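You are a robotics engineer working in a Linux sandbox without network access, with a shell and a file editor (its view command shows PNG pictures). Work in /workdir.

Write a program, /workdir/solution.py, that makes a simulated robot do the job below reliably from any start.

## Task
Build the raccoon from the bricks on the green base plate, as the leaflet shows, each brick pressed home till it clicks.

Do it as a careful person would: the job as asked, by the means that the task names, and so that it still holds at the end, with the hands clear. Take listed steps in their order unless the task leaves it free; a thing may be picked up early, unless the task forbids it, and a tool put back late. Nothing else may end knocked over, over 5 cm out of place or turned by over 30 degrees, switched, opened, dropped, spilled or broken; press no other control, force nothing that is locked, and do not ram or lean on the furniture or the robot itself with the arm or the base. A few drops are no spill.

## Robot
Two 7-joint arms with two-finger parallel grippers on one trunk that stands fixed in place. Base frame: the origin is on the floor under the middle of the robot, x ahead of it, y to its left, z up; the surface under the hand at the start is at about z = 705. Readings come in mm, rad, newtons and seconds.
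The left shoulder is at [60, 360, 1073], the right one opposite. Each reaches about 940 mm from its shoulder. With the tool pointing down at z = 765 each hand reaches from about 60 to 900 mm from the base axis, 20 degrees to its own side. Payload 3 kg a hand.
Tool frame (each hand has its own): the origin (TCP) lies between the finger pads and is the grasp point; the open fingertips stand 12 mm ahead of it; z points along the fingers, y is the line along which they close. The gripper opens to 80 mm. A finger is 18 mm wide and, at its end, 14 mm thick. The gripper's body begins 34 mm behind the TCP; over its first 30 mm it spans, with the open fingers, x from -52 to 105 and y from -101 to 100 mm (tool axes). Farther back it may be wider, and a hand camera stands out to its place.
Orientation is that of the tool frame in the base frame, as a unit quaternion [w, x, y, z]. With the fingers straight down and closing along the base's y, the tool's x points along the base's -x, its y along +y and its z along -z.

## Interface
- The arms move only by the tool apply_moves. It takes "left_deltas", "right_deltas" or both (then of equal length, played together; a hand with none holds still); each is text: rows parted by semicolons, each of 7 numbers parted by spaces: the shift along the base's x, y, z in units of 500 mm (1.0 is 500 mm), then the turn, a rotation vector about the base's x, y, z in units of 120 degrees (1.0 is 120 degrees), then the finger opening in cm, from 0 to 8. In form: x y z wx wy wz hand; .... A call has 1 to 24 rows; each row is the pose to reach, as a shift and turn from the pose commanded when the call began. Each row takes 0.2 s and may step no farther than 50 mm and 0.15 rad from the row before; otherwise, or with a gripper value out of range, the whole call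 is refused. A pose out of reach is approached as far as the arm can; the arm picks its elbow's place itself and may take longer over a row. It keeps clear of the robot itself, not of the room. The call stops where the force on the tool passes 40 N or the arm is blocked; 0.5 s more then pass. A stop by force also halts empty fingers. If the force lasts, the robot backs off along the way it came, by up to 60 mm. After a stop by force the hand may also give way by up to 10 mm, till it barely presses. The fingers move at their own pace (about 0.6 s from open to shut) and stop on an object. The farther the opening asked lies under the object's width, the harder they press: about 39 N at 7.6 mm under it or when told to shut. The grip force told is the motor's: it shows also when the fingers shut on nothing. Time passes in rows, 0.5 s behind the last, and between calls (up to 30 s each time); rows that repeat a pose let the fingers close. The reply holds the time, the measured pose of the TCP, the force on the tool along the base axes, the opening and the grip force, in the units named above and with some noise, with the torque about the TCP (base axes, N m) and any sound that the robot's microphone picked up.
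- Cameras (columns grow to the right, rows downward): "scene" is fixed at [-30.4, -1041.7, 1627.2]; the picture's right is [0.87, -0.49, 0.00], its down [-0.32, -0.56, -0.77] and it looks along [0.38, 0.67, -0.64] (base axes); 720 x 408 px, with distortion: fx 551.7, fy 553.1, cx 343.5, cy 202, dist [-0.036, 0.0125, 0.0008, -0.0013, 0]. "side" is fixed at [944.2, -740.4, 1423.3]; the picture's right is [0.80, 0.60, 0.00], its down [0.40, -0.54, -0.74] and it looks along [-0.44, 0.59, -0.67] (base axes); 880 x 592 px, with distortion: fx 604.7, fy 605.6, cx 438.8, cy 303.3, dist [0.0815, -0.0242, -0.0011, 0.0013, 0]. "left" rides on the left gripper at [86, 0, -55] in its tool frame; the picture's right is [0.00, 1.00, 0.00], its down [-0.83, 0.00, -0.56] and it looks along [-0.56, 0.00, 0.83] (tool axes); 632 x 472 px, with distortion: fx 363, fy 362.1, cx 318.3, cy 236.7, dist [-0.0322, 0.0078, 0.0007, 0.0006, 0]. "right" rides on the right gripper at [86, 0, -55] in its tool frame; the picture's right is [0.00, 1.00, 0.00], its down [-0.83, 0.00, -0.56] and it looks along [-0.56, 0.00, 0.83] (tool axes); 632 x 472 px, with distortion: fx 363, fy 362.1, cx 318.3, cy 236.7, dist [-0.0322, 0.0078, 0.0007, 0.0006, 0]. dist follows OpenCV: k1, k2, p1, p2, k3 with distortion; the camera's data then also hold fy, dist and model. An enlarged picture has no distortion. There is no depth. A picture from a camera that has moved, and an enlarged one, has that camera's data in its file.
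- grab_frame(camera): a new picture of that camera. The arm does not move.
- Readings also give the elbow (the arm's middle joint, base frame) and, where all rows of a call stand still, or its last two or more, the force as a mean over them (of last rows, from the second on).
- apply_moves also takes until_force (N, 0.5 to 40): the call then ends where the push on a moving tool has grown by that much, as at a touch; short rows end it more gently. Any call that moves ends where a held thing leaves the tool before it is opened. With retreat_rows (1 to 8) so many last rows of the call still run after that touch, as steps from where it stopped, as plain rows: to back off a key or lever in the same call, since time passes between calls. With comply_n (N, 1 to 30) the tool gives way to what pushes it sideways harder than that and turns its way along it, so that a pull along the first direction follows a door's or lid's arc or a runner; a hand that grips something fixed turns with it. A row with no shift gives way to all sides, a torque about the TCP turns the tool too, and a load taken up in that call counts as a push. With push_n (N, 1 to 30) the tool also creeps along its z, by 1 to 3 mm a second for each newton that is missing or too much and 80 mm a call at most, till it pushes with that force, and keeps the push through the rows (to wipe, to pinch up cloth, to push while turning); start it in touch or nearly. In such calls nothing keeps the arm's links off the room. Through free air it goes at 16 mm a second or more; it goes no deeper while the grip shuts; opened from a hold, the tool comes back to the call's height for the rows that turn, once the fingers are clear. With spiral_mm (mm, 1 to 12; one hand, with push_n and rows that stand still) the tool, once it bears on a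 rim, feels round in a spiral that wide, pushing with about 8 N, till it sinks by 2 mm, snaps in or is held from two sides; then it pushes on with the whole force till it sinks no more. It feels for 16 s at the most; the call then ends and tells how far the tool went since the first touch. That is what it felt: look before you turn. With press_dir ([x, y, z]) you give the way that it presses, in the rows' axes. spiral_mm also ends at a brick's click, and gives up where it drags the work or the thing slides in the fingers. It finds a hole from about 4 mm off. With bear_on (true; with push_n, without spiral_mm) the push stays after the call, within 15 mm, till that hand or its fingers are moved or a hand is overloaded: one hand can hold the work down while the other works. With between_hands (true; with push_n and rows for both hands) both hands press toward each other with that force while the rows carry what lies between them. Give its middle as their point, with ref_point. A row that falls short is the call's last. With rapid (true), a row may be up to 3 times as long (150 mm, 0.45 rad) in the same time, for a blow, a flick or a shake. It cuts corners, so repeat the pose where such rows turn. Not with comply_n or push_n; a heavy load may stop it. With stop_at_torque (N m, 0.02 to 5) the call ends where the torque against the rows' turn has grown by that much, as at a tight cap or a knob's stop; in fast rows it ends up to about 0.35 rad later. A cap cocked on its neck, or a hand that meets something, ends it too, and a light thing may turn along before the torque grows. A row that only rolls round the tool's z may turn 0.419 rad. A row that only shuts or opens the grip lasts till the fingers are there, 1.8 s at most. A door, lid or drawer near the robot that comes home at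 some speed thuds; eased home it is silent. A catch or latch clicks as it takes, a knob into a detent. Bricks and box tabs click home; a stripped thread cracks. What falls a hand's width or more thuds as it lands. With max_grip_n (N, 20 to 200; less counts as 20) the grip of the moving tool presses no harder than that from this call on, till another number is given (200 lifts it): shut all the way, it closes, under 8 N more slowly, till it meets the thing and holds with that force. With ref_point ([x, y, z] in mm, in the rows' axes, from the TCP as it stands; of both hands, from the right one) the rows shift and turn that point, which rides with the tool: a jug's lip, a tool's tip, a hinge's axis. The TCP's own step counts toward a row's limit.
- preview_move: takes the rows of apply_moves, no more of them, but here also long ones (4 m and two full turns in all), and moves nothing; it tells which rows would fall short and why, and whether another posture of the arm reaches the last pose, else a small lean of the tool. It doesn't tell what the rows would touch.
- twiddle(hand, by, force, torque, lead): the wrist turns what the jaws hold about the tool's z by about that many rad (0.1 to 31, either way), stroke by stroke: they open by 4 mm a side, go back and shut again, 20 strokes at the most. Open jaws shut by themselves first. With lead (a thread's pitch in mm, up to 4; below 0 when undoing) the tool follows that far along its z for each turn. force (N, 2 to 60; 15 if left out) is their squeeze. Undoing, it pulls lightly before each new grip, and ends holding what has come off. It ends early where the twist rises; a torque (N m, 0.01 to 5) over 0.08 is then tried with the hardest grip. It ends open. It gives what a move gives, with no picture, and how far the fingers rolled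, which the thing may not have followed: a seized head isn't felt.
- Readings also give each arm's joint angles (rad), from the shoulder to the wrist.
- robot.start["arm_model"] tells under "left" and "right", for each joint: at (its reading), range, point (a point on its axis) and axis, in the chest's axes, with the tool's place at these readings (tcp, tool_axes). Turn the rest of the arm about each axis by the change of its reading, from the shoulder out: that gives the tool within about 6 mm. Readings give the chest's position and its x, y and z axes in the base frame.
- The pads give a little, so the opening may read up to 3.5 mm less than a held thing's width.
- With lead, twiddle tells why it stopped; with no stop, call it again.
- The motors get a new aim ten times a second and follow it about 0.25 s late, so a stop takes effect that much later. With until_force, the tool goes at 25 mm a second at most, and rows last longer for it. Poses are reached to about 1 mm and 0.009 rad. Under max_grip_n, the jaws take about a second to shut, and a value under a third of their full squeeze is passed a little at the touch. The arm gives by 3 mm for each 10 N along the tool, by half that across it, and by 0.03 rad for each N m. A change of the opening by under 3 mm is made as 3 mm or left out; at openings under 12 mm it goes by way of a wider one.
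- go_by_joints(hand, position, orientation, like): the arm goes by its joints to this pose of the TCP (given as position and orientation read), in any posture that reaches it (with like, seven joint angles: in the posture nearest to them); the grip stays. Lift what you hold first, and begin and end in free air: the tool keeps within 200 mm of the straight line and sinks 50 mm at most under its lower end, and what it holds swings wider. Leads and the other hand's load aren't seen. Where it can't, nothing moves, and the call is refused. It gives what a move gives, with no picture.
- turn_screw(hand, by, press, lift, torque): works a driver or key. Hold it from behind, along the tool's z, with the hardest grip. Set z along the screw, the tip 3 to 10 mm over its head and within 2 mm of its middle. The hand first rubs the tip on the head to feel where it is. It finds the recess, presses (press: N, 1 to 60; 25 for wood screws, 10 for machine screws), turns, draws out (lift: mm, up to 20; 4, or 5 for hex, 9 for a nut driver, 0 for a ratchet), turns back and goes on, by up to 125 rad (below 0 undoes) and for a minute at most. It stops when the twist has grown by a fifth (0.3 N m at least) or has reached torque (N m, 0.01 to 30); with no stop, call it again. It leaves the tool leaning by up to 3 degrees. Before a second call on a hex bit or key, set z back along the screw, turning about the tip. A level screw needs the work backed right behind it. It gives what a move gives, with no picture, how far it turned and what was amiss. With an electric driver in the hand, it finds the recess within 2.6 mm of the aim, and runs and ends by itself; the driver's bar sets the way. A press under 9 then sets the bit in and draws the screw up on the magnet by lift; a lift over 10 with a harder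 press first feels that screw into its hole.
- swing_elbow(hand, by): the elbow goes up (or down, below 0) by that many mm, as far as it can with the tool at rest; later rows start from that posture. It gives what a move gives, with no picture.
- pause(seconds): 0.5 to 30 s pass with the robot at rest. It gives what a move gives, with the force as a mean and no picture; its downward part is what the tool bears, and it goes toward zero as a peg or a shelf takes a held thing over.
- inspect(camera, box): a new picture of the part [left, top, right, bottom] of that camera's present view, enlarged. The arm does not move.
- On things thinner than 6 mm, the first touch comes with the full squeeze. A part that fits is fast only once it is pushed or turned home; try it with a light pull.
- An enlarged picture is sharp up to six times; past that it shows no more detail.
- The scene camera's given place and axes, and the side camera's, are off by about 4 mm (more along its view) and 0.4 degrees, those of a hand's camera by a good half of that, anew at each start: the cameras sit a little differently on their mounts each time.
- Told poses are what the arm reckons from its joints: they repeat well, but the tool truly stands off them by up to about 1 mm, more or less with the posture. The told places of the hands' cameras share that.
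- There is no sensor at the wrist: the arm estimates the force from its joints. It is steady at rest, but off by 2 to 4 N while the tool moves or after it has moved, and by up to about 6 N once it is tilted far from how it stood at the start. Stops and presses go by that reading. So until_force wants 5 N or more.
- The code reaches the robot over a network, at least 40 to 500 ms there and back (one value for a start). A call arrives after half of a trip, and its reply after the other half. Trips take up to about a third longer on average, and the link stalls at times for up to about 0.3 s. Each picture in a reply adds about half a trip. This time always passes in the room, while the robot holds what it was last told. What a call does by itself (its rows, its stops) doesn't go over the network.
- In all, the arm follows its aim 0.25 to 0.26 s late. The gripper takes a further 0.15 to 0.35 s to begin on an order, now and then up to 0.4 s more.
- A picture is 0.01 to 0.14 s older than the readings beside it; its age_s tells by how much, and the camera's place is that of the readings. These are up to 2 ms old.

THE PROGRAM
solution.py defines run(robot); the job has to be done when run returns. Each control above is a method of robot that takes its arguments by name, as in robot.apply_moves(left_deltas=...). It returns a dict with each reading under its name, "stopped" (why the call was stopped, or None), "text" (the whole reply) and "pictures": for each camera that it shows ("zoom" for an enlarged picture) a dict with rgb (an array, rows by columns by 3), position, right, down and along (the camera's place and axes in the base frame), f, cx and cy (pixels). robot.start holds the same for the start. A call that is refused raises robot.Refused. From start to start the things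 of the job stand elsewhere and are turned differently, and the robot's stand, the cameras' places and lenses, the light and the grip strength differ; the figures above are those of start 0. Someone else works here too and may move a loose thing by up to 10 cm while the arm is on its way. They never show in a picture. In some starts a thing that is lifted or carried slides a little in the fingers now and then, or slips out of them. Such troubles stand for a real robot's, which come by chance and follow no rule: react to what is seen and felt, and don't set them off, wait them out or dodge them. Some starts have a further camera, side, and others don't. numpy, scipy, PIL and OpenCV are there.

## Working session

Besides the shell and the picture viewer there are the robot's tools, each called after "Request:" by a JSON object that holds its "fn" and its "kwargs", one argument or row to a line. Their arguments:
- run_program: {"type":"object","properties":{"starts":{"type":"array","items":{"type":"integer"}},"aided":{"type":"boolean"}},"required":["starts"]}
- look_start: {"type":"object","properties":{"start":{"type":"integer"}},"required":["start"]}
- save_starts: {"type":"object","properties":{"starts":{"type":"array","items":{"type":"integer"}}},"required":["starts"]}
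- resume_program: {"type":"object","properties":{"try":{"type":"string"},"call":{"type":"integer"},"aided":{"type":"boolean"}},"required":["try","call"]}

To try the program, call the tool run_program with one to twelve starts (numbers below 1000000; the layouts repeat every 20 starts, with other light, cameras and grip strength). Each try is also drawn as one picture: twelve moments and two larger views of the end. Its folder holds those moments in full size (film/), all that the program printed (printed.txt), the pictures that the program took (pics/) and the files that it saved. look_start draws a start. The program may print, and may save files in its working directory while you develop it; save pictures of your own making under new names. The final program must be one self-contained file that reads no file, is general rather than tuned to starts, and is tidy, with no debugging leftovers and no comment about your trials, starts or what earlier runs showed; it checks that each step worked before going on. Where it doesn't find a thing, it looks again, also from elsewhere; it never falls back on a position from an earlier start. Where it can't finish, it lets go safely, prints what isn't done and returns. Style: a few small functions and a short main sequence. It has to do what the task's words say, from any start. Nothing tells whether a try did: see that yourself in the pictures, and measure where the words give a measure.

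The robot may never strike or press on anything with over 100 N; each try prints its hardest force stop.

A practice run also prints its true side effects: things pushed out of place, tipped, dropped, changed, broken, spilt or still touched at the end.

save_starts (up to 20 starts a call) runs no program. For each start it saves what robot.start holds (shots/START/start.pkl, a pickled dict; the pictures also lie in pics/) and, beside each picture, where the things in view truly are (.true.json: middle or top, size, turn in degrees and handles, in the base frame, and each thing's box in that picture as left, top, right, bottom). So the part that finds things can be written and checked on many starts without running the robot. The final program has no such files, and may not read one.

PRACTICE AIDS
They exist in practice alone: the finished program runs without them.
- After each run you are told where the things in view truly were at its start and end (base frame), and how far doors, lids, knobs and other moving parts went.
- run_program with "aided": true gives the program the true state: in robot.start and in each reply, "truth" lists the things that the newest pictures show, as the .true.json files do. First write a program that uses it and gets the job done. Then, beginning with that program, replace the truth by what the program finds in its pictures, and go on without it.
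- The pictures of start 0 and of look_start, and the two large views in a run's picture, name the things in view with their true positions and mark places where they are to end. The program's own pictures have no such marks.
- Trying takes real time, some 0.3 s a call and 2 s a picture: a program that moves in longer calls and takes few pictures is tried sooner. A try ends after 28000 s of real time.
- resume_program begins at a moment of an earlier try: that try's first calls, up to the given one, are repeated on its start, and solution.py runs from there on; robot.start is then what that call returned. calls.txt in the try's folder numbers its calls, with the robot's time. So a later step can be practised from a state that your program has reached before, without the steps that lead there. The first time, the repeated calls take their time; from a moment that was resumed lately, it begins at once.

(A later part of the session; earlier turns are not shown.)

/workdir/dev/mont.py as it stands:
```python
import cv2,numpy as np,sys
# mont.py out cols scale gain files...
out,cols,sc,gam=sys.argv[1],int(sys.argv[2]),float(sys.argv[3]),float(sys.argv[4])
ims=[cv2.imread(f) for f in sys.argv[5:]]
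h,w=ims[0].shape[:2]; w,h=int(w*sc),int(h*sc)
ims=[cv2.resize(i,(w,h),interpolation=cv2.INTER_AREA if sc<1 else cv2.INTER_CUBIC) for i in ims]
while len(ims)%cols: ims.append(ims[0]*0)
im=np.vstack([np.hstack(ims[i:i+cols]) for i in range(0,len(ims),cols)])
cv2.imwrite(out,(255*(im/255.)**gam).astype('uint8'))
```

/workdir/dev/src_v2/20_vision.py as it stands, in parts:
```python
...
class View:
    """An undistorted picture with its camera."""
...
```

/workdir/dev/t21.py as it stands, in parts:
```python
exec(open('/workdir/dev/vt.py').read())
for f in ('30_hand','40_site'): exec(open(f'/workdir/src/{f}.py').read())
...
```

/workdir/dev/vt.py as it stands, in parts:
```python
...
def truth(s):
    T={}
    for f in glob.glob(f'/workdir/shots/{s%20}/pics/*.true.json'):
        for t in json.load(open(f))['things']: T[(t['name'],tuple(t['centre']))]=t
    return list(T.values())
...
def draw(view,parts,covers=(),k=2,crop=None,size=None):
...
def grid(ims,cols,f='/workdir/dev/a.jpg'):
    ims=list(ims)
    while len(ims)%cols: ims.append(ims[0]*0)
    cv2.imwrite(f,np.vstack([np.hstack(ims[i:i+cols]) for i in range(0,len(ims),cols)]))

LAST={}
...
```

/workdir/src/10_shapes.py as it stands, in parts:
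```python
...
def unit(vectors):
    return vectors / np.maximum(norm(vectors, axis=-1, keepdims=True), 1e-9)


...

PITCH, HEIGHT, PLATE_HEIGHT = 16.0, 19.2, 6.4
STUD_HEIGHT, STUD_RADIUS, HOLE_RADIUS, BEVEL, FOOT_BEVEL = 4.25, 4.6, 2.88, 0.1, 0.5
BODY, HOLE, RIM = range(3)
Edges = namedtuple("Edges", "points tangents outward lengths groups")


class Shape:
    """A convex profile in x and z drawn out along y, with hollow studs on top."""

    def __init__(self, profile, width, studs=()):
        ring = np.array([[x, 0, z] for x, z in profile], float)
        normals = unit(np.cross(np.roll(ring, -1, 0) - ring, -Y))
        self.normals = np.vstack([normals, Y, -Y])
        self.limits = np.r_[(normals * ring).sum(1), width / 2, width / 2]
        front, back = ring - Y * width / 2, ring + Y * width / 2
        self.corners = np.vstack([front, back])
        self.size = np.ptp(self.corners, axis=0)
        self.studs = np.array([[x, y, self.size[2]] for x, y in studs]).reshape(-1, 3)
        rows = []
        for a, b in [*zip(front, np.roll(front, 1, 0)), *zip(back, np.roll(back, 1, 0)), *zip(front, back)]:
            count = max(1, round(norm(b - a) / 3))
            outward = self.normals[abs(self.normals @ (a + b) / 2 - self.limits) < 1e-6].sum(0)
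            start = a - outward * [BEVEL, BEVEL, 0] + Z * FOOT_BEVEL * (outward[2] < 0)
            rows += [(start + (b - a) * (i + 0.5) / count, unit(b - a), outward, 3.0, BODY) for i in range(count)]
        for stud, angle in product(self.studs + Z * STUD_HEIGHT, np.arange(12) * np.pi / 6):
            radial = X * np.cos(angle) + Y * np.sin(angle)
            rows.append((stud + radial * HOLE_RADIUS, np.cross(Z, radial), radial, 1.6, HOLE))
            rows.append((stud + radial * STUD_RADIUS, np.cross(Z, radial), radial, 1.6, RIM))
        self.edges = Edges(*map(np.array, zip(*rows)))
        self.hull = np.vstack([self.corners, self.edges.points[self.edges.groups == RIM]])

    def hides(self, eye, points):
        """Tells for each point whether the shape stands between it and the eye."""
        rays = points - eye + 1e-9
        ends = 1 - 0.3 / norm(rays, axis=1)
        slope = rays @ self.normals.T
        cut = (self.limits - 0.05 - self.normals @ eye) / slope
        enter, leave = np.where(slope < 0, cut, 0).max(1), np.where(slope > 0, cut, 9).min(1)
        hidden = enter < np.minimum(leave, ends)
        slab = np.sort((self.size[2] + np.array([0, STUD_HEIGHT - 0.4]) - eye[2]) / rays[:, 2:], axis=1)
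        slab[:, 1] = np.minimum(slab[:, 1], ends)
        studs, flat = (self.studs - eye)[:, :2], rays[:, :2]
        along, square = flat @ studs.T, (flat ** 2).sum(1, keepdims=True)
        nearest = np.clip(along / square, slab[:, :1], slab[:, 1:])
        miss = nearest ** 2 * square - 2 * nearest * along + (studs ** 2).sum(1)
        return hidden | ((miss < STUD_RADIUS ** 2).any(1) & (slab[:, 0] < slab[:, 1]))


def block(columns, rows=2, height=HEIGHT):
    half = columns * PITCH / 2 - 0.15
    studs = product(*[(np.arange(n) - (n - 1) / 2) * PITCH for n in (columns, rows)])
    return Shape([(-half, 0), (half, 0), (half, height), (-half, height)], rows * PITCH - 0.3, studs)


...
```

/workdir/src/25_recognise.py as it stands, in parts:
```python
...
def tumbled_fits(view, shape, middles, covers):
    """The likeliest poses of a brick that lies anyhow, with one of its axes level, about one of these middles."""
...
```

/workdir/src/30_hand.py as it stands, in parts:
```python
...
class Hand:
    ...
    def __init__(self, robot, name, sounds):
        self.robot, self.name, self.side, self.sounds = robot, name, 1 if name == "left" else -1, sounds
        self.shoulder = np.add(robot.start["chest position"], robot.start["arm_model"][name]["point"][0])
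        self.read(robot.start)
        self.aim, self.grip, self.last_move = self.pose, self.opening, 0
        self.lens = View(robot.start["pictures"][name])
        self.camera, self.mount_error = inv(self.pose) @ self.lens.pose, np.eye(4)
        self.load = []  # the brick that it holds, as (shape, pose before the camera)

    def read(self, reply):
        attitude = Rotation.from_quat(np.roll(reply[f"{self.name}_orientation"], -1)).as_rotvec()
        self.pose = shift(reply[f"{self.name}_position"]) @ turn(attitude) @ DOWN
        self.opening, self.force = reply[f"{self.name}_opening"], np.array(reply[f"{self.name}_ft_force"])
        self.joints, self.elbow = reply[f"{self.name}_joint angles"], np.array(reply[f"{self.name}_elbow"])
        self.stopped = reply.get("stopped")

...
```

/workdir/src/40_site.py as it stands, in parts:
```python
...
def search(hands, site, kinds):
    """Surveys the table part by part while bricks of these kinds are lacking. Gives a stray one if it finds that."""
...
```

Request:
{"fn": "resume_program", "kwargs": {
  "try": "021_start2",
  "call": 147,
  "aided": true
}}

```text
start 2: the program crashed; ended at 173 s after 7 calls; force stops 0; side effects: brick raccoon is still touched; picture: runs/022_start2/film.png
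truly, at the start (base frame, mm): light green base plate middle [453.0, -64.0, 710.0], turned 175.0 degrees; black two-by-three brick middle [471.0, 207.0, 723.0], turned 92.0 degrees; black two-by-three brick middle [413.0, -281.0, 723.0], turned -136.0 degrees; black two-by-two brick middle [548.0, -318.0, 723.0], turned -115.0 degrees; grey two-by-six brick middle [495.0, -286.0, 723.0], turned 89.0 degrees; white two-by-two brick middle [544.0, 143.0, 723.0], turned 86.0 degrees; white two-by-two brick middle [541.0, 317.0, 723.0], turned 87.0 degrees; grey two-by-two sloped brick middle [555.0, -255.0, 723.0], turned 63.0 degrees; grey two-by-two sloped brick middle [593.0, -404.0, 723.0], turned -113.0 degrees; black two-by-two sloped brick middle [399.0, 179.0, 723.0], turned 92.0 degrees; white two-by-four brick middle [469.0, 300.0, 723.0], turned -88.0 degrees; black two-by-six brick middle [400.0, 289.0, 723.0], turned -90.0 degrees; grey two-by-four brick middle [539.0, 231.0, 723.0], turned 91.0 degrees; black two-by-two sloped brick middle [449.0, -533.0, 717.0], turned 59.0 degrees; black two-by-two sloped brick middle [472.0, -458.0, 723.0], turned -10.0 degrees; blue stacking ring middle [685.0, -270.0, 714.0], turned -90.0 degrees
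truly, at the end (base frame, mm): light green base plate middle [455.0, -65.0, 710.0], turned 175.0 degrees; black two-by-three brick middle [470.0, -74.0, 723.0], turned 85.0 degrees; black two-by-three brick middle [407.0, -68.0, 723.0], turned -95.0 degrees; black two-by-two brick middle [503.0, -69.0, 723.0], turned -95.0 degrees; grey two-by-six brick middle [495.0, -286.0, 723.0], turned 89.0 degrees; white two-by-two brick middle [544.0, 143.0, 723.0], turned 86.0 degrees; white two-by-two brick middle [541.0, 317.0, 723.0], turned 87.0 degrees; grey two-by-two sloped brick middle [555.0, -255.0, 723.0], turned 63.0 degrees; grey two-by-two sloped brick middle [593.0, -404.0, 723.0], turned -113.0 degrees; black two-by-two sloped brick middle [399.0, 179.0, 723.0], turned 92.0 degrees; white two-by-four brick middle [469.0, 300.0, 723.0], turned -88.0 degrees; black two-by-six brick middle [400.0, 289.0, 723.0], turned -90.0 degrees; grey two-by-four brick middle [539.0, 231.0, 723.0], turned 91.0 degrees; black two-by-two sloped brick middle [449.0, -533.0, 717.0], turned 59.0 degrees; black two-by-two sloped brick middle [472.0, -458.0, 723.0], turned -10.0 degrees; left birch drawer middle [481.0, -56.0, 591.0], slid to 0.0 (shut 0.0, open 304.0)
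truly, parts that move: left birch drawer slides from 0 (shut) to 304 (open) mm: 0 at the start, 0 to 0 on the way, 0 at the end
ot_top_z': [711.0, 735.0]}
down 169.9 heard click [504.5, -69.6, 732.7] [-3.1, -3.4, 14.9] 30.7 None
     ["right joints allow a turn about the tool's z of: [2.094, -5.061]", 'heard: click']
       {'name': 'light green base plate', 'centre': [455.0, -65.0, 710.0], 'size': [160.0, 96.0, 11.0], 'yaw': 175.0, 'tilt': 0, 'foot_top_z': [705.0, 716.0]}
       {'name': 'black two-by-two brick', 'centre': [503.0, -69.0, 723.0], 'size': [32.0, 32.0, 23.0], 'yaw': -95.0, 'tilt': 0, 'foot_top_z': [711.0, 735.0]}
down 170.7 heard None [504.5, -69.5, 732.6] [-3.3, -3.3, 16.9] 30.7 None
     ["right joints allow a turn about the tool's z of: [2.094, -5.061]"]
       {'name': 'light green base plate', 'centre': [455.0, -65.0, 710.0], 'size': [160.0, 96.0, 11.0], 'yaw': 175.0, 'tilt': 0, 'foot_top_z': [705.0, 716.0]}
       {'name': 'black two-by-two brick', 'centre': [503.0, -69.0, 723.0], 'size': [32.0, 32.0, 23.0], 'yaw': -95.0, 'tilt': 0, 'foot_top_z': [711.0, 735.0]}
down 171.4 heard None [504.6, -69.5, 732.5] [-4.2, -4.4, 21.2] 30.7 None
     ["right joints allow a turn about the tool's z of: [2.094, -5.061]"]
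       {'name': 'light green base plate', 'centre': [455.0, -65.0, 710.0], 'size': [160.0, 96.0, 11.0], 'yaw': 175.0, 'tilt': 0, 'foot_top_z': [705.0, 716.0]}
       {'name': 'black two-by-two brick', 'centre': [503.0, -69.0, 723.0], 'size': [32.0, 32.0, 23.0], 'yaw': -95.0, 'tilt': 0, 'foot_top_z': [711.0, 735.0]}
pause 173.0 heard None [504.8, -69.3, 732.2] [-0.7, -3.1, 13.3] 30.7 None
     []
       {'name': 'light green base plate', 'centre': [455.0, -65.0, 710.0], 'size': [160.0, 96.0, 11.0], 'yaw': 175.0, 'tilt': 0, 'foot_top_z': [705.0, 716.0]}
       {'name': 'black two-by-two brick', 'centre': [503.0, -69.0, 723.0], 'size': [32.0, 32.0, 23.0], 'yaw': -95.0, 'tilt': 0, 'foot_top_z': [711.0, 735.0]}
Traceback (most recent call last):
  File "solution.py", line 14, in run
    show(robot.grab_frame(camera="right"), "pic")
    ~~~~^^^^^^^^^^^^^^^^^^^^^^^^^^^^^^^^^^^^^^^^^
  File "solution.py", line 4, in show
    print(tag, r.get("time"), "heard", r.get("heard"), r["right_position"], r["right_ft_force"], r["right_opening"], r.get("stopped"))
                                                       ~^^^^^^^^^^^^^^^^^^
KeyError: 'right_position'
```

```bash
cd /workdir; cat runs/022_start2/printed.txt | grep -E '^(start|down|pause)'; cat > solution.py <<'EOF'
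import numpy as np
def run(robot):
    def show(r, tag):
        print(tag, r.get("time"), "heard", r.get("heard"), r.get("right_position"), r.get("right_ft_force"), r.get("stopped"), [l for l in r.get("text", "").split("\n") if not l.startswith(("left", "right", "chest", "time", "truth"))and len(l)<200])
    show(robot.start, "start")
    def mv(dz, g=0.0):
        return robot.apply_moves(right_deltas="0 0 %.5f 0 0 0 %.1f" % (dz / 500, g))
    show(robot.inspect(camera="right", box=[100, 100, 400, 324]), "inspect")
    show(robot.inspect(camera="right", box=[100, 100, 400, 324]), "inspect")
    show(robot.pause(seconds=1), "pause")
    for i in range(3):
        show(mv(-1.3), "down")
    for i in range(8):
        show(mv(2.0), "up")
EOF
```

```text
start 167.6 heard None [504.2, -69.7, 735.1] [-0.4, -1.6, 12.3] 30.7 None
down 168.3 heard None [504.1, -69.7, 733.3] [-1.8, -1.9, 10.6] 30.7 None
down 169.1 heard None [504.4, -69.6, 732.7] [-1.9, -2.6, 11.0] 30.7 None
down 169.9 heard click [504.5, -69.6, 732.7] [-3.1, -3.4, 14.9] 30.7 None
down 170.7 heard None [504.5, -69.5, 732.6] [-3.3, -3.3, 16.9] 30.7 None
down 171.4 heard None [504.6, -69.5, 732.5] [-4.2, -4.4, 21.2] 30.7 None
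pause 173.0 heard None [504.8, -69.3, 732.2] [-0.7, -3.1, 13.3] 30.7 None
```

Request:
{"fn": "resume_program", "kwargs": {
  "try": "021_start2",
  "call": 149,
  "aided": true
}}

```text
start 2: the program ran to its end; ended at 180 s after 14 calls; force stops 0; side effects: brick raccoon is still touched; picture: runs/023_start2/film.png
truly, at the start (base frame, mm): light green base plate middle [453.0, -64.0, 710.0], turned 175.0 degrees; black two-by-three brick middle [471.0, 207.0, 723.0], turned 92.0 degrees; black two-by-three brick middle [413.0, -281.0, 723.0], turned -136.0 degrees; black two-by-two brick middle [548.0, -318.0, 723.0], turned -115.0 degrees; grey two-by-six brick middle [495.0, -286.0, 723.0], turned 89.0 degrees; white two-by-two brick middle [544.0, 143.0, 723.0], turned 86.0 degrees; white two-by-two brick middle [541.0, 317.0, 723.0], turned 87.0 degrees; grey two-by-two sloped brick middle [555.0, -255.0, 723.0], turned 63.0 degrees; grey two-by-two sloped brick middle [593.0, -404.0, 723.0], turned -113.0 degrees; black two-by-two sloped brick middle [399.0, 179.0, 723.0], turned 92.0 degrees; white two-by-four brick middle [469.0, 300.0, 723.0], turned -88.0 degrees; black two-by-six brick middle [400.0, 289.0, 723.0], turned -90.0 degrees; grey two-by-four brick middle [539.0, 231.0, 723.0], turned 91.0 degrees; black two-by-two sloped brick middle [449.0, -533.0, 717.0], turned 59.0 degrees; black two-by-two sloped brick middle [472.0, -458.0, 723.0], turned -10.0 degrees; blue stacking ring middle [685.0, -270.0, 714.0], turned -90.0 degrees
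truly, at the end (base frame, mm): light green base plate middle [453.0, -66.0, 717.0], turned 175.0 degrees; black two-by-three brick middle [469.0, -75.0, 730.0], turned 85.0 degrees; black two-by-three brick middle [405.0, -69.0, 730.0], turned -95.0 degrees; black two-by-two brick middle [501.0, -70.0, 730.0], turned -95.0 degrees; grey two-by-six brick middle [495.0, -286.0, 723.0], turned 89.0 degrees; white two-by-two brick middle [544.0, 143.0, 723.0], turned 86.0 degrees; white two-by-two brick middle [541.0, 317.0, 723.0], turned 87.0 degrees; grey two-by-two sloped brick middle [555.0, -255.0, 723.0], turned 63.0 degrees; grey two-by-two sloped brick middle [593.0, -404.0, 723.0], turned -113.0 degrees; black two-by-two sloped brick middle [399.0, 179.0, 723.0], turned 92.0 degrees; white two-by-four brick middle [469.0, 300.0, 723.0], turned -88.0 degrees; black two-by-six brick middle [400.0, 289.0, 723.0], turned -90.0 degrees; grey two-by-four brick middle [539.0, 231.0, 723.0], turned 91.0 degrees; black two-by-two sloped brick middle [449.0, -533.0, 717.0], turned 59.0 degrees; black two-by-two sloped brick middle [472.0, -458.0, 723.0], turned -10.0 degrees; left birch drawer middle [481.0, -56.0, 591.0], slid to 0.0 (shut 0.0, open 304.0)
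truly, parts that move: left birch drawer slides from 0 (shut) to 304 (open) mm: 0 at the start, 0 to 0 on the way, 0 at the end
start 169.1 heard None [504.2, -69.7, 732.7] [-3.3, -3.6, 14.5] None []
inspect None heard None None None None ['2.07 times; it has an f, cx and cy of its own']
inspect None heard None None None None ['2.07 times; it has an f, cx and cy of its own']
pause 170.9 heard None [504.2, -69.7, 732.7] [-2.1, -2.6, 11.5] None []
down 171.7 heard None [504.3, -69.7, 732.7] [-3.0, -3.1, 14.5] None []
down 172.5 heard None [504.3, -69.6, 732.6] [-3.4, -3.4, 17.0] None []
down 173.3 heard None [504.4, -69.6, 732.5] [-4.3, -4.5, 20.3] None []
up 174.1 heard None [504.5, -69.5, 732.4] [-5.4, -5.3, 21.2] None []
up 174.8 heard None [504.5, -69.5, 732.3] [-2.0, -2.8, 12.6] None []
up 175.6 heard None [504.5, -69.5, 732.3] [-0.6, -1.6, 6.1] None []
up 176.4 heard None [503.7, -69.9, 732.4] [-1.2, -2.7, 3.0] None []
up 177.2 heard None [503.1, -70.3, 732.9] [-0.2, -1.1, -0.8] None []
up 178.0 heard None [503.2, -70.2, 735.3] [0.4, -0.5, -1.4] None []
up 178.7 heard None [503.2, -70.3, 737.2] [0.3, -0.9, -0.5] None []
up 179.5 heard None [503.1, -70.4, 739.1] [-0.6, -0.3, -0.8] None []
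```

```bash
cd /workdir
grep -H -i -E 'slip|SETBACK' runs/01[3-9]_*/log.txt runs/020_*/log.txt | cut -c1-170 | awk -F: '{c[$1]++; if (c[$1]<=4) print}'; echo; python3 - <<'EOF'
import glob,re,collections
d=collections.defaultdict(list)
for f in sorted(glob.glob('/workdir/runs/02[01]_*/log.txt')+glob.glob('/workdir/runs/017_*/log.txt')):
    L=open(f).read().split('\n'); out=[]
    for i,l in enumerate(L):
        m=re.search(r'SEATED (\w+) (\w+) (True|False) F \[\s*(\S+)\s+(\S+)\s+(\S+?)\s*\]',l)
        if m:
            prev=[float(re.search(r'F \[\s*\S+\s+\S+\s+(\S+?)\s*\]',x).group(1)) for x in L[max(0,i-3):i] if 'press F' in x or 'touch F' in x]
            out.append("%s:%.0f%s"%(m.group(2),max(prev+[float(m.group(6))]),'' if m.group(3)=='True' else '!'))
    print(f.split('/')[-2],' '.join(out))
EOF
```

```text
runs/015_start1/log.txt:[ 99.4 #83] SETBACK the fingers met something beside the brick
runs/015_start1/log.txt:[117.7 #99] SETBACK the fingers met something beside the brick
runs/015_start1/log.txt:[135.9 #115] SETBACK the fingers met something beside the brick
runs/015_start3/log.txt:[473.4 #431] SETBACK no black slope brick is in reach
runs/015_start4/log.txt:[ 85.1 #52] SETBACK the brick is no longer where it was seen
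runs/015_start5/log.txt:[204.7 #182] SETBACK the fingers met something beside the brick
runs/015_start5/log.txt:[218.8 #195] SETBACK the fingers met something beside the brick
runs/015_start5/log.txt:[233.0 #208] SETBACK the fingers met something beside the brick
runs/017_start12/log.txt:[400.4 #332] SETBACK the brick does not find its studs
runs/017_start13/log.txt:[193.6 #155] SETBACK the brick is no longer where it was seen
runs/017_start15/log.txt:[ 96.0 #78] SETBACK the brick is no longer where it was seen
runs/017_start5/log.txt:[209.8 #179] SETBACK the fingers met something beside the brick
runs/017_start5/log.txt:[221.4 #190] SETBACK the brick is no longer where it was seen
runs/017_start5/log.txt:[301.7 #258] SETBACK the fingers met something beside the brick
runs/017_start7/log.txt:[195.0 #173] SETBACK the brick is no longer where it was seen
runs/020_start1/log.txt:[132.3 #108] SETBACK the brick slipped out of the fingers
runs/020_start1/log.txt:[223.7 #212] SETBACK no black 2x3 brick can be taken
runs/020_start1/log.txt:[314.4 #317] SETBACK no black 2x3 brick can be taken
runs/020_start1/log.txt:[409.1 #422] SETBACK no black 2x3 brick can be taken
runs/020_start9/log.txt:[286.6 #219] SETBACK the brick is no longer where it was seen

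017_start1 2x3:19 2x3:23 2x2:15 2x6:23 2x2:12 slope:4!
017_start10 2x3:20 2x3:19 2x2:10 2x6:20 2x2:12 slope:31!
017_start11 2x3:17 2x3:20 2x2:12 2x6:27 2x2:11 slope:21 2x2:11 slope:18 slope:15 2x4:23 2x6:22 2x4:18 slope:13 slope:12
017_start12 2x3:18 2x3:20 2x2:14 2x6:25 2x2:13 slope:24 2x2:10 slope:13 slope:15 2x4:13
017_start13 2x3:16 2x3:15 2x2:12 2x6:21 2x2:10 slope:18 2x2:10 slope:12 slope:20 2x4:24 2x6:25 2x4:19 slope:12 slope:12
017_start14 2x3:18 2x3:17 2x2:10 2x6:24 2x2:10 slope:20 2x2:12 slope:23 slope:10 2x4:20 2x6:20 2x4:22 slope:10 slope:10
017_start15 2x3:18 2x3:17 2x2:10 2x6:24 2x2:11 slope:17 2x2:12 slope:23 slope:16 2x4:22 2x6:20 2x4:19 slope:12 slope:20
017_start5 2x3:17 2x3:16 2x2:10 2x6:22 2x2:10 slope:10 2x2:10 slope:8 slope:18 2x4:19 2x6:20 2x4:17 slope:14 slope:8
017_start6 2x3:22 2x3:18 2x2:13 2x6:23 2x2:13 slope:23 2x2:12 slope:16 slope:23 2x4:20 2x6:21 2x4:20 slope:21 slope:10
017_start7 2x3:15 2x3:19 2x2:10 2x6:22 2x2:13 slope:16 2x2:10 slope:11 slope:12 2x4:23 2x6:21 2x4:20 slope:10 slope:9
017_start8 2x3:18 2x3:19 2x2:10 2x6:22 2x2:14 slope:22 2x2:11 slope:32!
017_start9 2x3:18 2x3:16 2x2:11 2x6:20 2x2:15 slope:12 2x2:14 slope:10 slope:25 2x4:22 2x6:22 2x4:20 slope:15
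020_start1 2x3:18
020_start10 2x3:18 2x3:16 2x2:11 2x6:27 2x2:14 slope:28! 2x2:12 slope:13 slope:12 2x4:21 2x6:23 2x4:20 slope:11 slope:12
020_start11 2x3:17 2x3:19 2x2:13 2x6:26 2x2:11 slope:13 2x2:12 slope:17 slope:12 2x4:23 2x6:21 2x4:20 slope:14 slope:11
020_start12 2x3:19 2x3:21 2x2:13 2x6:26 2x2:13 slope:12 2x2:11 slope:12 slope:15 2x4:22 2x6:22 2x4:21 slope:14 slope:12
020_start8 2x3:18 2x3:17 2x2:10 2x6:22 2x2:12 slope:11 2x2:10 slope:18 slope:14 2x4:22 2x6:22 2x4:22 slope:11 slope:10
020_start9 2x3:19 2x3:19 2x2:10 2x6:21 2x2:14 slope:9 2x2:11 slope:8 slope:12 2x4:22 2x6:24 2x4:23 slope:10 slope:14
021_start2 2x3:17 2x3:17 2x2:28! 2x6:24 2x2:12 slope:10 2x2:12 slope:13 slope:13 2x4:22 2x6:24 2x4:21 slope:27
021_start3 2x3:14 2x3:18 2x2:11 2x6:24 2x2:9 slope:11 2x2:12 slope:10 slope:23
021_start4 2x3:18 2x3:16 2x2:10 2x6:23 2x2:11 slope:11 2x2:12
021_start6 2x3:20 2x3:17 2x2:13 2x6:20 2x2:11
```

```bash
cd /workdir; grep -H -E 'load q' runs/01[5-9]_*/log.txt runs/020_*/log.txt | python3 -c "
import sys,re,numpy as np
for l in sys.stdin:
    m=re.search(r'moved \[(.*?)\]',l)
    if not m: continue
    v=np.array(m.group(1).split(),float)
    if abs(v[:3]).max()>2.5 or abs(v[3:]).max()>3: print(l.strip()[5:150])
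" | head -60
```

```text
015_start2/log.txt:[154.7 #136]   load q 0.85 moved [-0.27 -0.92 -2.55  0.03  0.11 -0.06]
015_start2/log.txt:[210.8 #194]   load q 0.89 moved [ 0.76  0.6  -4.5  -0.14 -1.8  -0.14]
015_start3/log.txt:[267.9 #221]   load q 0.86 moved [ 0.25  0.69 -3.14  0.01 -0.56  0.23]
017_start1/log.txt:[175.1 #159]   load q 0.90 moved [ 0.09  0.01 -4.03  0.03  0.06 -0.06]
017_start1/log.txt:[213.4 #201]   load q 0.45 moved [ 8.87  1.35  2.44  0.16 -1.23  0.01]
017_start1/log.txt:[213.4 #201]   load q 0.82 moved [-0.41  0.    7.02 -0.11  0.9   0.1 ]
017_start11/log.txt:[144.1 #129]   load q 0.30 moved [ 5.61 -0.64 -0.56 -0.06 -0.11 -0.65]
017_start11/log.txt:[144.1 #129]   load q 0.91 moved [ 0.01 -1.19 -4.75 -0.02 -0.25  0.04]
017_start13/log.txt:[297.8 #243]   load q 0.89 moved [ 0.07  0.51 -4.34 -0.06  0.32  0.06]
017_start15/log.txt:[333.6 #298]   load q 0.89 moved [-0.26 -1.04 -2.92  0.17 -0.13  0.08]
017_start15/log.txt:[361.5 #327]   load q 0.88 moved [ 0.18 -0.89 -2.81 -0.08 -0.09  0.04]
017_start8/log.txt:[225.3 #200]   load q 0.91 moved [ 0.35 -0.02 -3.66  0.01  0.45 -0.08]
017_start9/log.txt:[326.1 #247]   load q 0.90 moved [ 0.89 -0.3  -4.67 -0.06 -2.52 -0.02]
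020_start11/log.txt:[162.0 #140]   load q 0.86 moved [ 0.36 -1.13 -3.18 -0.03  0.34 -0.03]
020_start8/log.txt:[136.8 #107]   load q 0.93 moved [-0.35  1.28 -3.57 -0.01 -0.37  0.21]
020_start8/log.txt:[165.5 #135]   load q 0.88 moved [ 1.07 -1.6  -3.91 -0.    0.31  0.11]
020_start8/log.txt:[312.2 #270]   load q 0.83 moved [ 0.13 -0.64 -3.46 -0.01 -0.9   0.02]
020_start9/log.txt:[159.7 #111]   load q 0.89 moved [-0.17  0.57 -3.38  0.04  0.42  0.21]
020_start9/log.txt:[219.9 #164]   load q 0.70 moved [ 0.82 -0.55 -3.01  0.02 -0.13  0.02]
020_start9/log.txt:[219.9 #164]   load q 0.85 moved [ 0.4  -0.53 -3.25  0.01  0.01  0.07]
```

```bash
cd /workdir
python3 - <<'EOF'
exec(open('/workdir/dev/vt.py').read())
ims=[]
for i,f in enumerate(sorted(glob.glob('/workdir/runs/021_*/stray_*.pkl'),key=lambda f:(f.split('/')[-2],int(f.split('_')[-1][:-4])))):
    d=pickle.load(open(f,'rb'))
    im=np.ascontiguousarray((255*(d['first']['rgb'][...,::-1]/255)**.65).astype('uint8')); im=cv2.resize(im,(237,177),interpolation=cv2.INTER_AREA)
    cv2.putText(im,"%d %s/%d %s"%(i,f.split('/')[-2][9:],d['n'],','.join(d['lacks'])),(3,14),0,.45,(255,0,0),1)
    cv2.putText(im,"%d %d"%tuple(d['point'][:2]-d['pose'][:2,3]),(3,170),0,.45,(255,0,0),1)
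    ims.append(im)
grid(ims,7)
import pickle
s=pickle.load(open('/workdir/shots/0/start.pkl','rb'))
m=s['arm_model']['right']
for k,v in m.items(): print(k,np.round(v,2).tolist() if k!='x' else v)
EOF
```

```text
at [0.23, -0.12, 0.1, 2.32, 0.01, 0.94, 0.32]
range [[-2.86, 2.86], [-1.73, 1.73], [-2.86, 2.86], [0.1, 3.04], [-2.86, 2.86], [-0.58, 3.12], [-3.65, 2.08]]
point [[60.0, -360.0, 0.0], [60.0, -360.0, 0.0], [22.6, -368.8, 313.7], [100.1, -342.2, 323.6], [440.9, -227.8, 165.5], [440.9, -227.8, 165.5], [524.8, -200.0, 58.8]]
axis [[0.0, 0.0, 1.0], [-0.23, 0.97, 0.0], [-0.12, -0.03, 0.99], [-0.32, 0.95, -0.01], [0.77, 0.26, -0.59], [-0.32, 0.95, -0.0], [0.0, 0.0, -1.0]]Traceback (most recent call last):
  File "<stdin>", line 13, in <module>
    return _wrapfunc(a, 'round', decimals=decimals, out=out)
    return _wrapit(obj, method, *args, **kwds)
    result = getattr(arr, method)(*args, **kwds)
numpy._core._exceptions._UFuncOutputCastingError: Cannot cast ufunc 'multiply' output from dtype('float64') to dtype('bool') with casting rule 'same_kind'
```

View /workdir/dev/a.jpg

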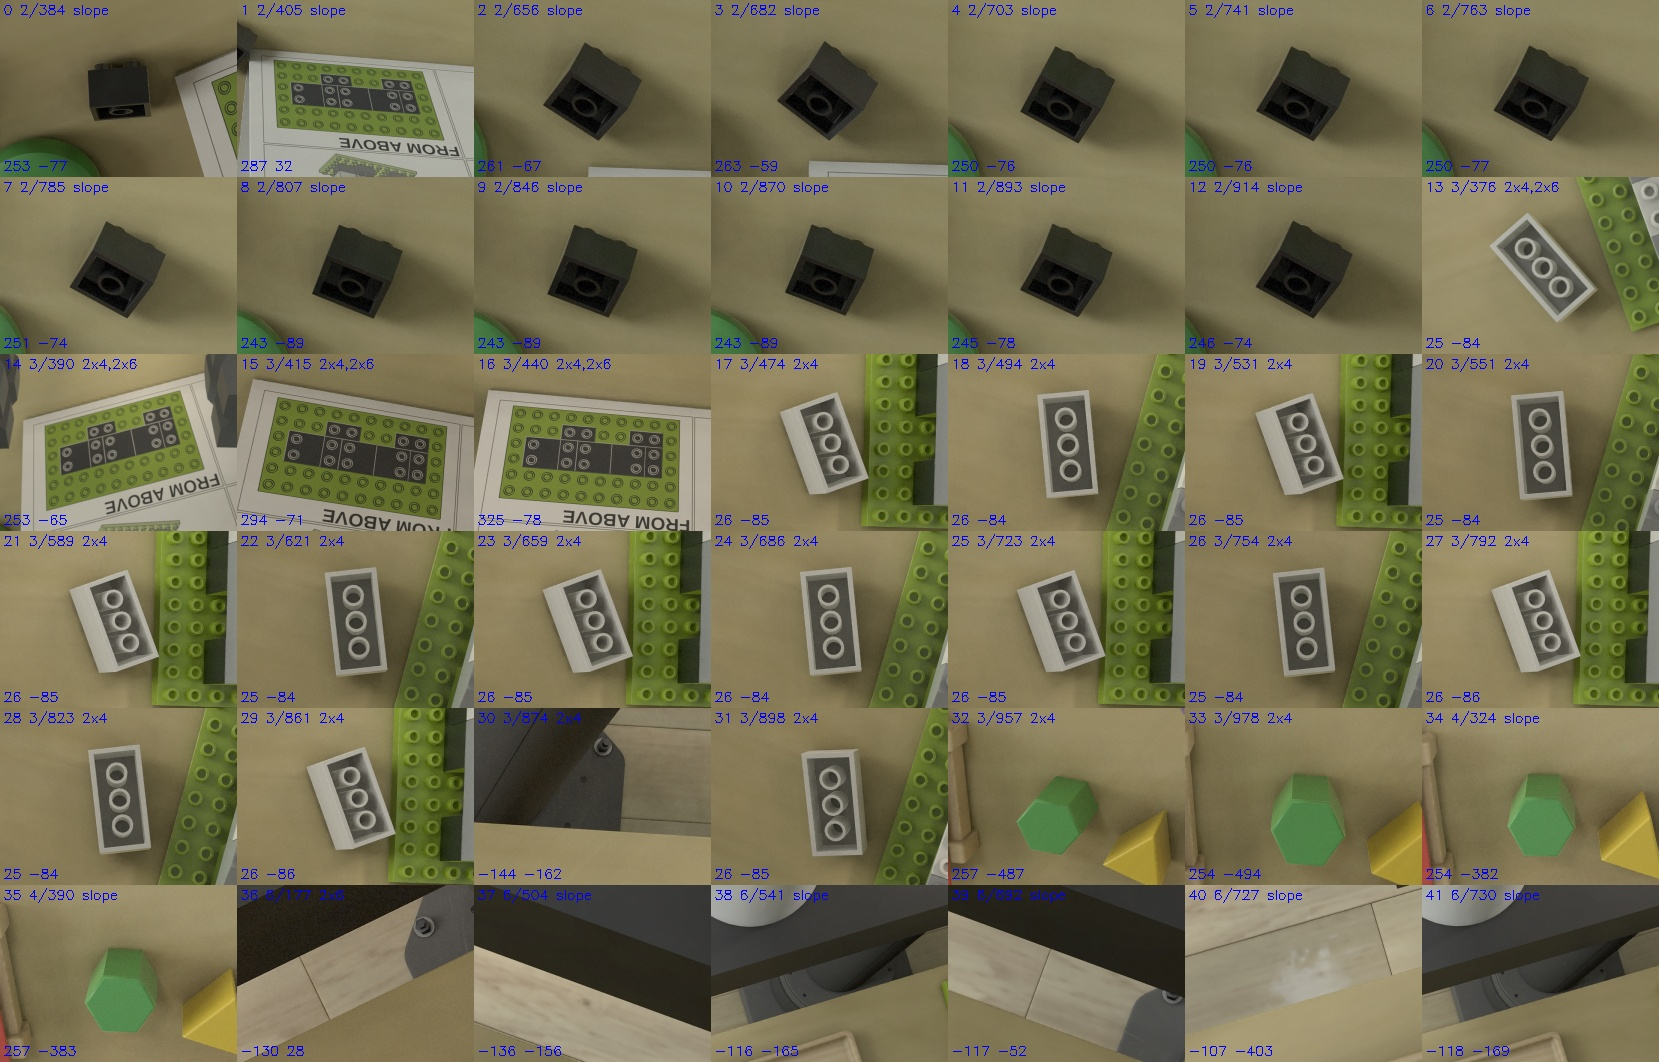

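```bash
cd /workdir; python3 dev/mont.py dev/a.jpg 2 1.0 0.8 shots/0/pics/000_scene.png shots/3/pics/000_scene.png shots/7/pics/000_scene.png shots/12/pics/000_scene.png; python3 - <<'EOF'
exec(open('/workdir/dev/vt.py').read())
for s in range(20):
    T=truth(s); p=[t for t in T if 'plate' in t['name']][0]['centre']
    B=np.array([t['centre'] for t in T if 'brick' in t['name']])-p
    L,R=B[B[:,1]>0],B[B[:,1]<0]
    o=[(t['name'].split()[-1],*np.int32(np.array(t['centre'][:2])-p[:2]).tolist(),int(t['foot_top_z'][1]-705)) for t in T if 'brick' not in t['name'] and 'plate' not in t['name'] and t['foot_top_z'][1]>725]
    print(s,np.int32(p[:2]),'L x',np.int32([L[:,0].min(),L[:,0].max()]),'y',np.int32([L[:,1].min(),L[:,1].max()]),'R x',np.int32([R[:,0].min(),R[:,0].max()]),'y',np.int32([R[:,1].min(),R[:,1].max()]),o[:6])
EOF
```

```text
0 [ 500 -199] L x [-48 117] y [306 477] R x [-66 106] y [-369 -158] []
1 [ 429 -176] L x [-59  86] y [227 401] R x [-93  98] y [-518 -270] []
2 [453 -64] L x [-54  91] y [207 381] R x [-40 140] y [-469 -191] []
3 [488  44] L x [-22 130] y [207 380] R x [-49 123] y [-493 -293] []
4 [ 492 -162] L x [-28 126] y [290 463] R x [-59 103] y [-373 -203] []
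5 [ 381 -199] L x [-85  72] y [179 352] R x [-73  71] y [-434 -195] [('leaflet', 292, 202, 265)]
6 [ 342 -138] L x [-41 127] y [257 427] R x [-42 127] y [-505 -228] [('leaflet', 352, 129, 265)]
7 [ 396 -165] L x [-95  53] y [224 398] R x [-92  67] y [-407 -210] [('leaflet', 253, 143, 265)]
8 [ 319 -172] L x [-39 106] y [236 410] R x [-27 147] y [-469 -220] [('leaflet', 373, 145, 265)]
9 [446 -80] L x [-79  68] y [195 369] R x [-99  88] y [-382 -202] []
10 [372 -15] L x [-30 123] y [208 381] R x [-25 134] y [-514 -241] []
11 [416 -97] L x [-34 113] y [183 357] R x [-13 165] y [-463 -273] []
12 [374  -1] L x [-24 122] y [196 370] R x [-20 149] y [-450 -262] []
13 [310 -35] L x [  6 158] y [216 389] R x [-27 163] y [-450 -171] []
14 [ 471 -140] L x [-100   45] y [224 398] R x [-138   49] y [-443 -243] []
15 [ 472 -107] L x [-43 102] y [208 382] R x [-41 134] y [-480 -199] []
16 [ 439 -105] L x [-43 109] y [264 437] R x [-42 135] y [-364 -215] []
17 [349   9] L x [-24 122] y [218 392] R x [-55 137] y [-446 -251] []
18 [ 497 -132] L x [-95  55] y [218 392] R x [-107   85] y [-500 -224] []
19 [365 -59] L x [-70  75] y [207 381] R x [-51  94] y [-408 -211] []
```

View /workdir/dev/a.jpg

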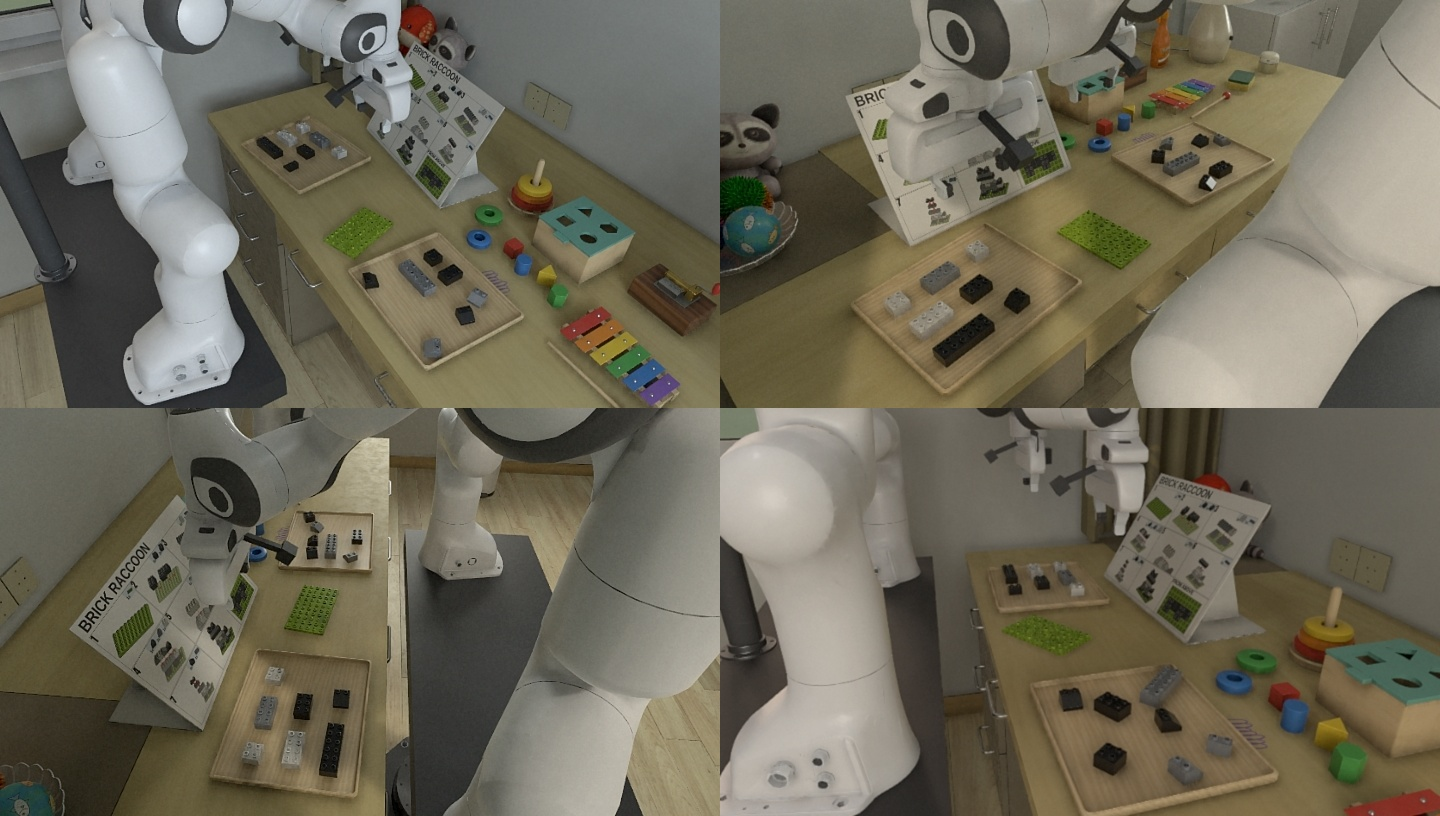

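```bash
cd /workdir; cp -r src dev/src_v3
python3 - <<'EOF'
import re
s=open('/workdir/src/10_shapes.py').read()
a=s.index('PITCH, HEIGHT, PLATE_HEIGHT'); b=s.index('    def hides(')
s=s[:a]+'''PITCH, HEIGHT, PLATE_HEIGHT = 16.0, 19.2, 6.4
STUD_HEIGHT, STUD_RADIUS, HOLE_RADIUS, BEVEL, FOOT_BEVEL = 4.25, 4.6, 2.88, 0.1, 0.5
WALL, TUBE_RADIUS, BORE_RADIUS = 2.6, 6.4, 4.6
BODY, HOLE, RIM = range(3)
Edges = namedtuple("Edges", "points tangents outward lengths groups")


def line(a, b, outward, group):
    count = max(1, round(norm(b - a) / 3))
    return [(a + (b - a) * (i + 0.5) / count, unit(b - a), outward, 3.0, group) for i in range(count)]


def circle(middle, radius, group):
    radials = [X * np.cos(angle) + Y * np.sin(angle) for angle in np.arange(12) * np.pi / 6]
    return [(middle + radial * radius, np.cross(Z, radial), radial, 1.6, group) for radial in radials]


class Shape:
    """A convex profile in x and z drawn out along y, with hollow studs on top and tubes in a hollow underneath."""

    def __init__(self, profile, width, studs=(), tubes=()):
        ring = np.array([[x, 0, z] for x, z in profile], float)
        normals = unit(np.cross(np.roll(ring, -1, 0) - ring, -Y))
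        self.normals = np.vstack([normals, Y, -Y])
        self.limits = np.r_[(normals * ring).sum(1), width / 2, width / 2]
        front, back = ring - Y * width / 2, ring + Y * width / 2
        self.corners = np.vstack([front, back])
        self.size = np.ptp(self.corners, axis=0)
        self.studs = np.array([[x, y, self.size[2]] for x, y in studs]).reshape(-1, 3)
        rows = []
        for a, b in [*zip(front, np.roll(front, 1, 0)), *zip(back, np.roll(back, 1, 0)), *zip(front, back)]:
            outward = self.normals[abs(self.normals @ (a + b) / 2 - self.limits) < 1e-6].sum(0)
            bevel = Z * FOOT_BEVEL * (outward[2] < 0) - outward * [BEVEL, BEVEL, 0]
            rows += line(a + bevel, b + bevel, outward, BODY)
        for stud in self.studs + Z * STUD_HEIGHT:
            rows += circle(stud, HOLE_RADIUS, HOLE) + circle(stud, STUD_RADIUS, RIM)
        self.hull = np.vstack([self.corners, *[row[0] for row in rows if row[-1] == RIM]])
        for x in tubes:
            rows += circle(X * x, BORE_RADIUS, HOLE) + circle(X * x, TUBE_RADIUS, RIM)
        for outward in (X, Y, -X, -Y) if len(tubes) else ():
            rows += line(*[(outward + side * np.cross(Z, outward)) * (self.size / 2 - WALL) for side in (1, -1)],
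                         outward, HOLE)
        self.edges = Edges(*map(np.array, zip(*rows)))

'''+s[b:]
a=s.index('def block(')
s=s[:a]+'''def row_of(count):
    return (np.arange(count) - (count - 1) / 2) * PITCH


def block(columns, rows=2, height=HEIGHT):
    half = columns * PITCH / 2 - 0.15
    return Shape([(-half, 0), (half, 0), (half, height), (-half, height)], rows * PITCH - 0.3,
                 product(row_of(columns), row_of(rows)), row_of(columns - 1) if rows == 2 else ())


PLATE = block(10, 6, PLATE_HEIGHT)
SHAPES = {f"2x{n}": block(n) for n in (2, 3, 4, 6)}
SHAPES["slope"] = Shape([(-15.85, 0), (15.85, 0), (15.85, HEIGHT), (-0.3, HEIGHT), (-15.85, 6.7)], 31.7,
                        [(8, -8), (8, 8)], [0])
'''
open('/workdir/src/10_shapes.py','w').write(s)
EOF
cat > dev/t22.py <<'EOF'
exec(open('/workdir/dev/vt.py').read())
F=sorted(glob.glob('/workdir/runs/021_*/stray_*.pkl'),key=lambda f:(f.split('/')[-2],int(f.split('_')[-1][:-4])))
ims=[]
for i in (13,17,18,2,7,0):
    d=pickle.load(open(F[i],'rb')); v=View(d['first']); t=time.time()
    k=d['lacks'][0]
    fits=tumbled_fits(v,SHAPES[k],[d['point']+4*Z],[])
    print(i,k,'%.1fs'%(time.time()-t),[("%.0f %.2f"%(f.score,f.quality),f.pose[2,:3].round(1).tolist()) for f in fits[:3]],LAST['align'][0][6:])
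    ims.append(draw(v,[(SHAPES[k],fits[0].pose)],k=2,crop=30,size=(500,500)))
grid(ims,3)
EOF
python3 dev/t22.py
```

```text
13 2x4 3.2s [('49 0.66', [0.1, -0.2, -1.0]), ('13 0.57', [0.2, 1.0, -0.1]), ('-109 0.33', [1.0, -0.3, -0.0])] [ 0.01 -0.   -0.01]
17 2x4 3.5s [('125 0.83', [-0.0, -0.0, -1.0]), ('66 0.67', [0.0, 0.9, -0.5]), ('50 0.64', [-0.9, -0.5, -0.0])] [-0.06 -0.    0.  ]
18 2x4 3.1s [('7 0.56', [-0.7, 0.7, -0.0]), ('4 0.56', [0.3, -1.0, 0.1])] [-0. -0. -0.]
2 slope 1.5s [('60 0.78', [0.7, 0.0, -0.8]), ('4 0.57', [-0.0, -0.0, 1.0]), ('-1 0.55', [0.1, 0.9, -0.4])] [ 0.02 -0.05 -0.05]
7 slope 1.5s [('62 0.79', [0.7, -0.0, -0.8]), ('22 0.63', [-1.0, 0.0, 0.2]), ('16 0.62', [0.8, 0.0, 0.6])] [-0.    0.04  0.02]
0 slope 1.5s [('36 0.69', [-0.0, 0.7, -0.8]), ('25 0.66', [0.6, -0.0, 0.8]), ('16 0.61', [-0.9, 0.0, -0.5])] [0.01 0.05 0.03]
```

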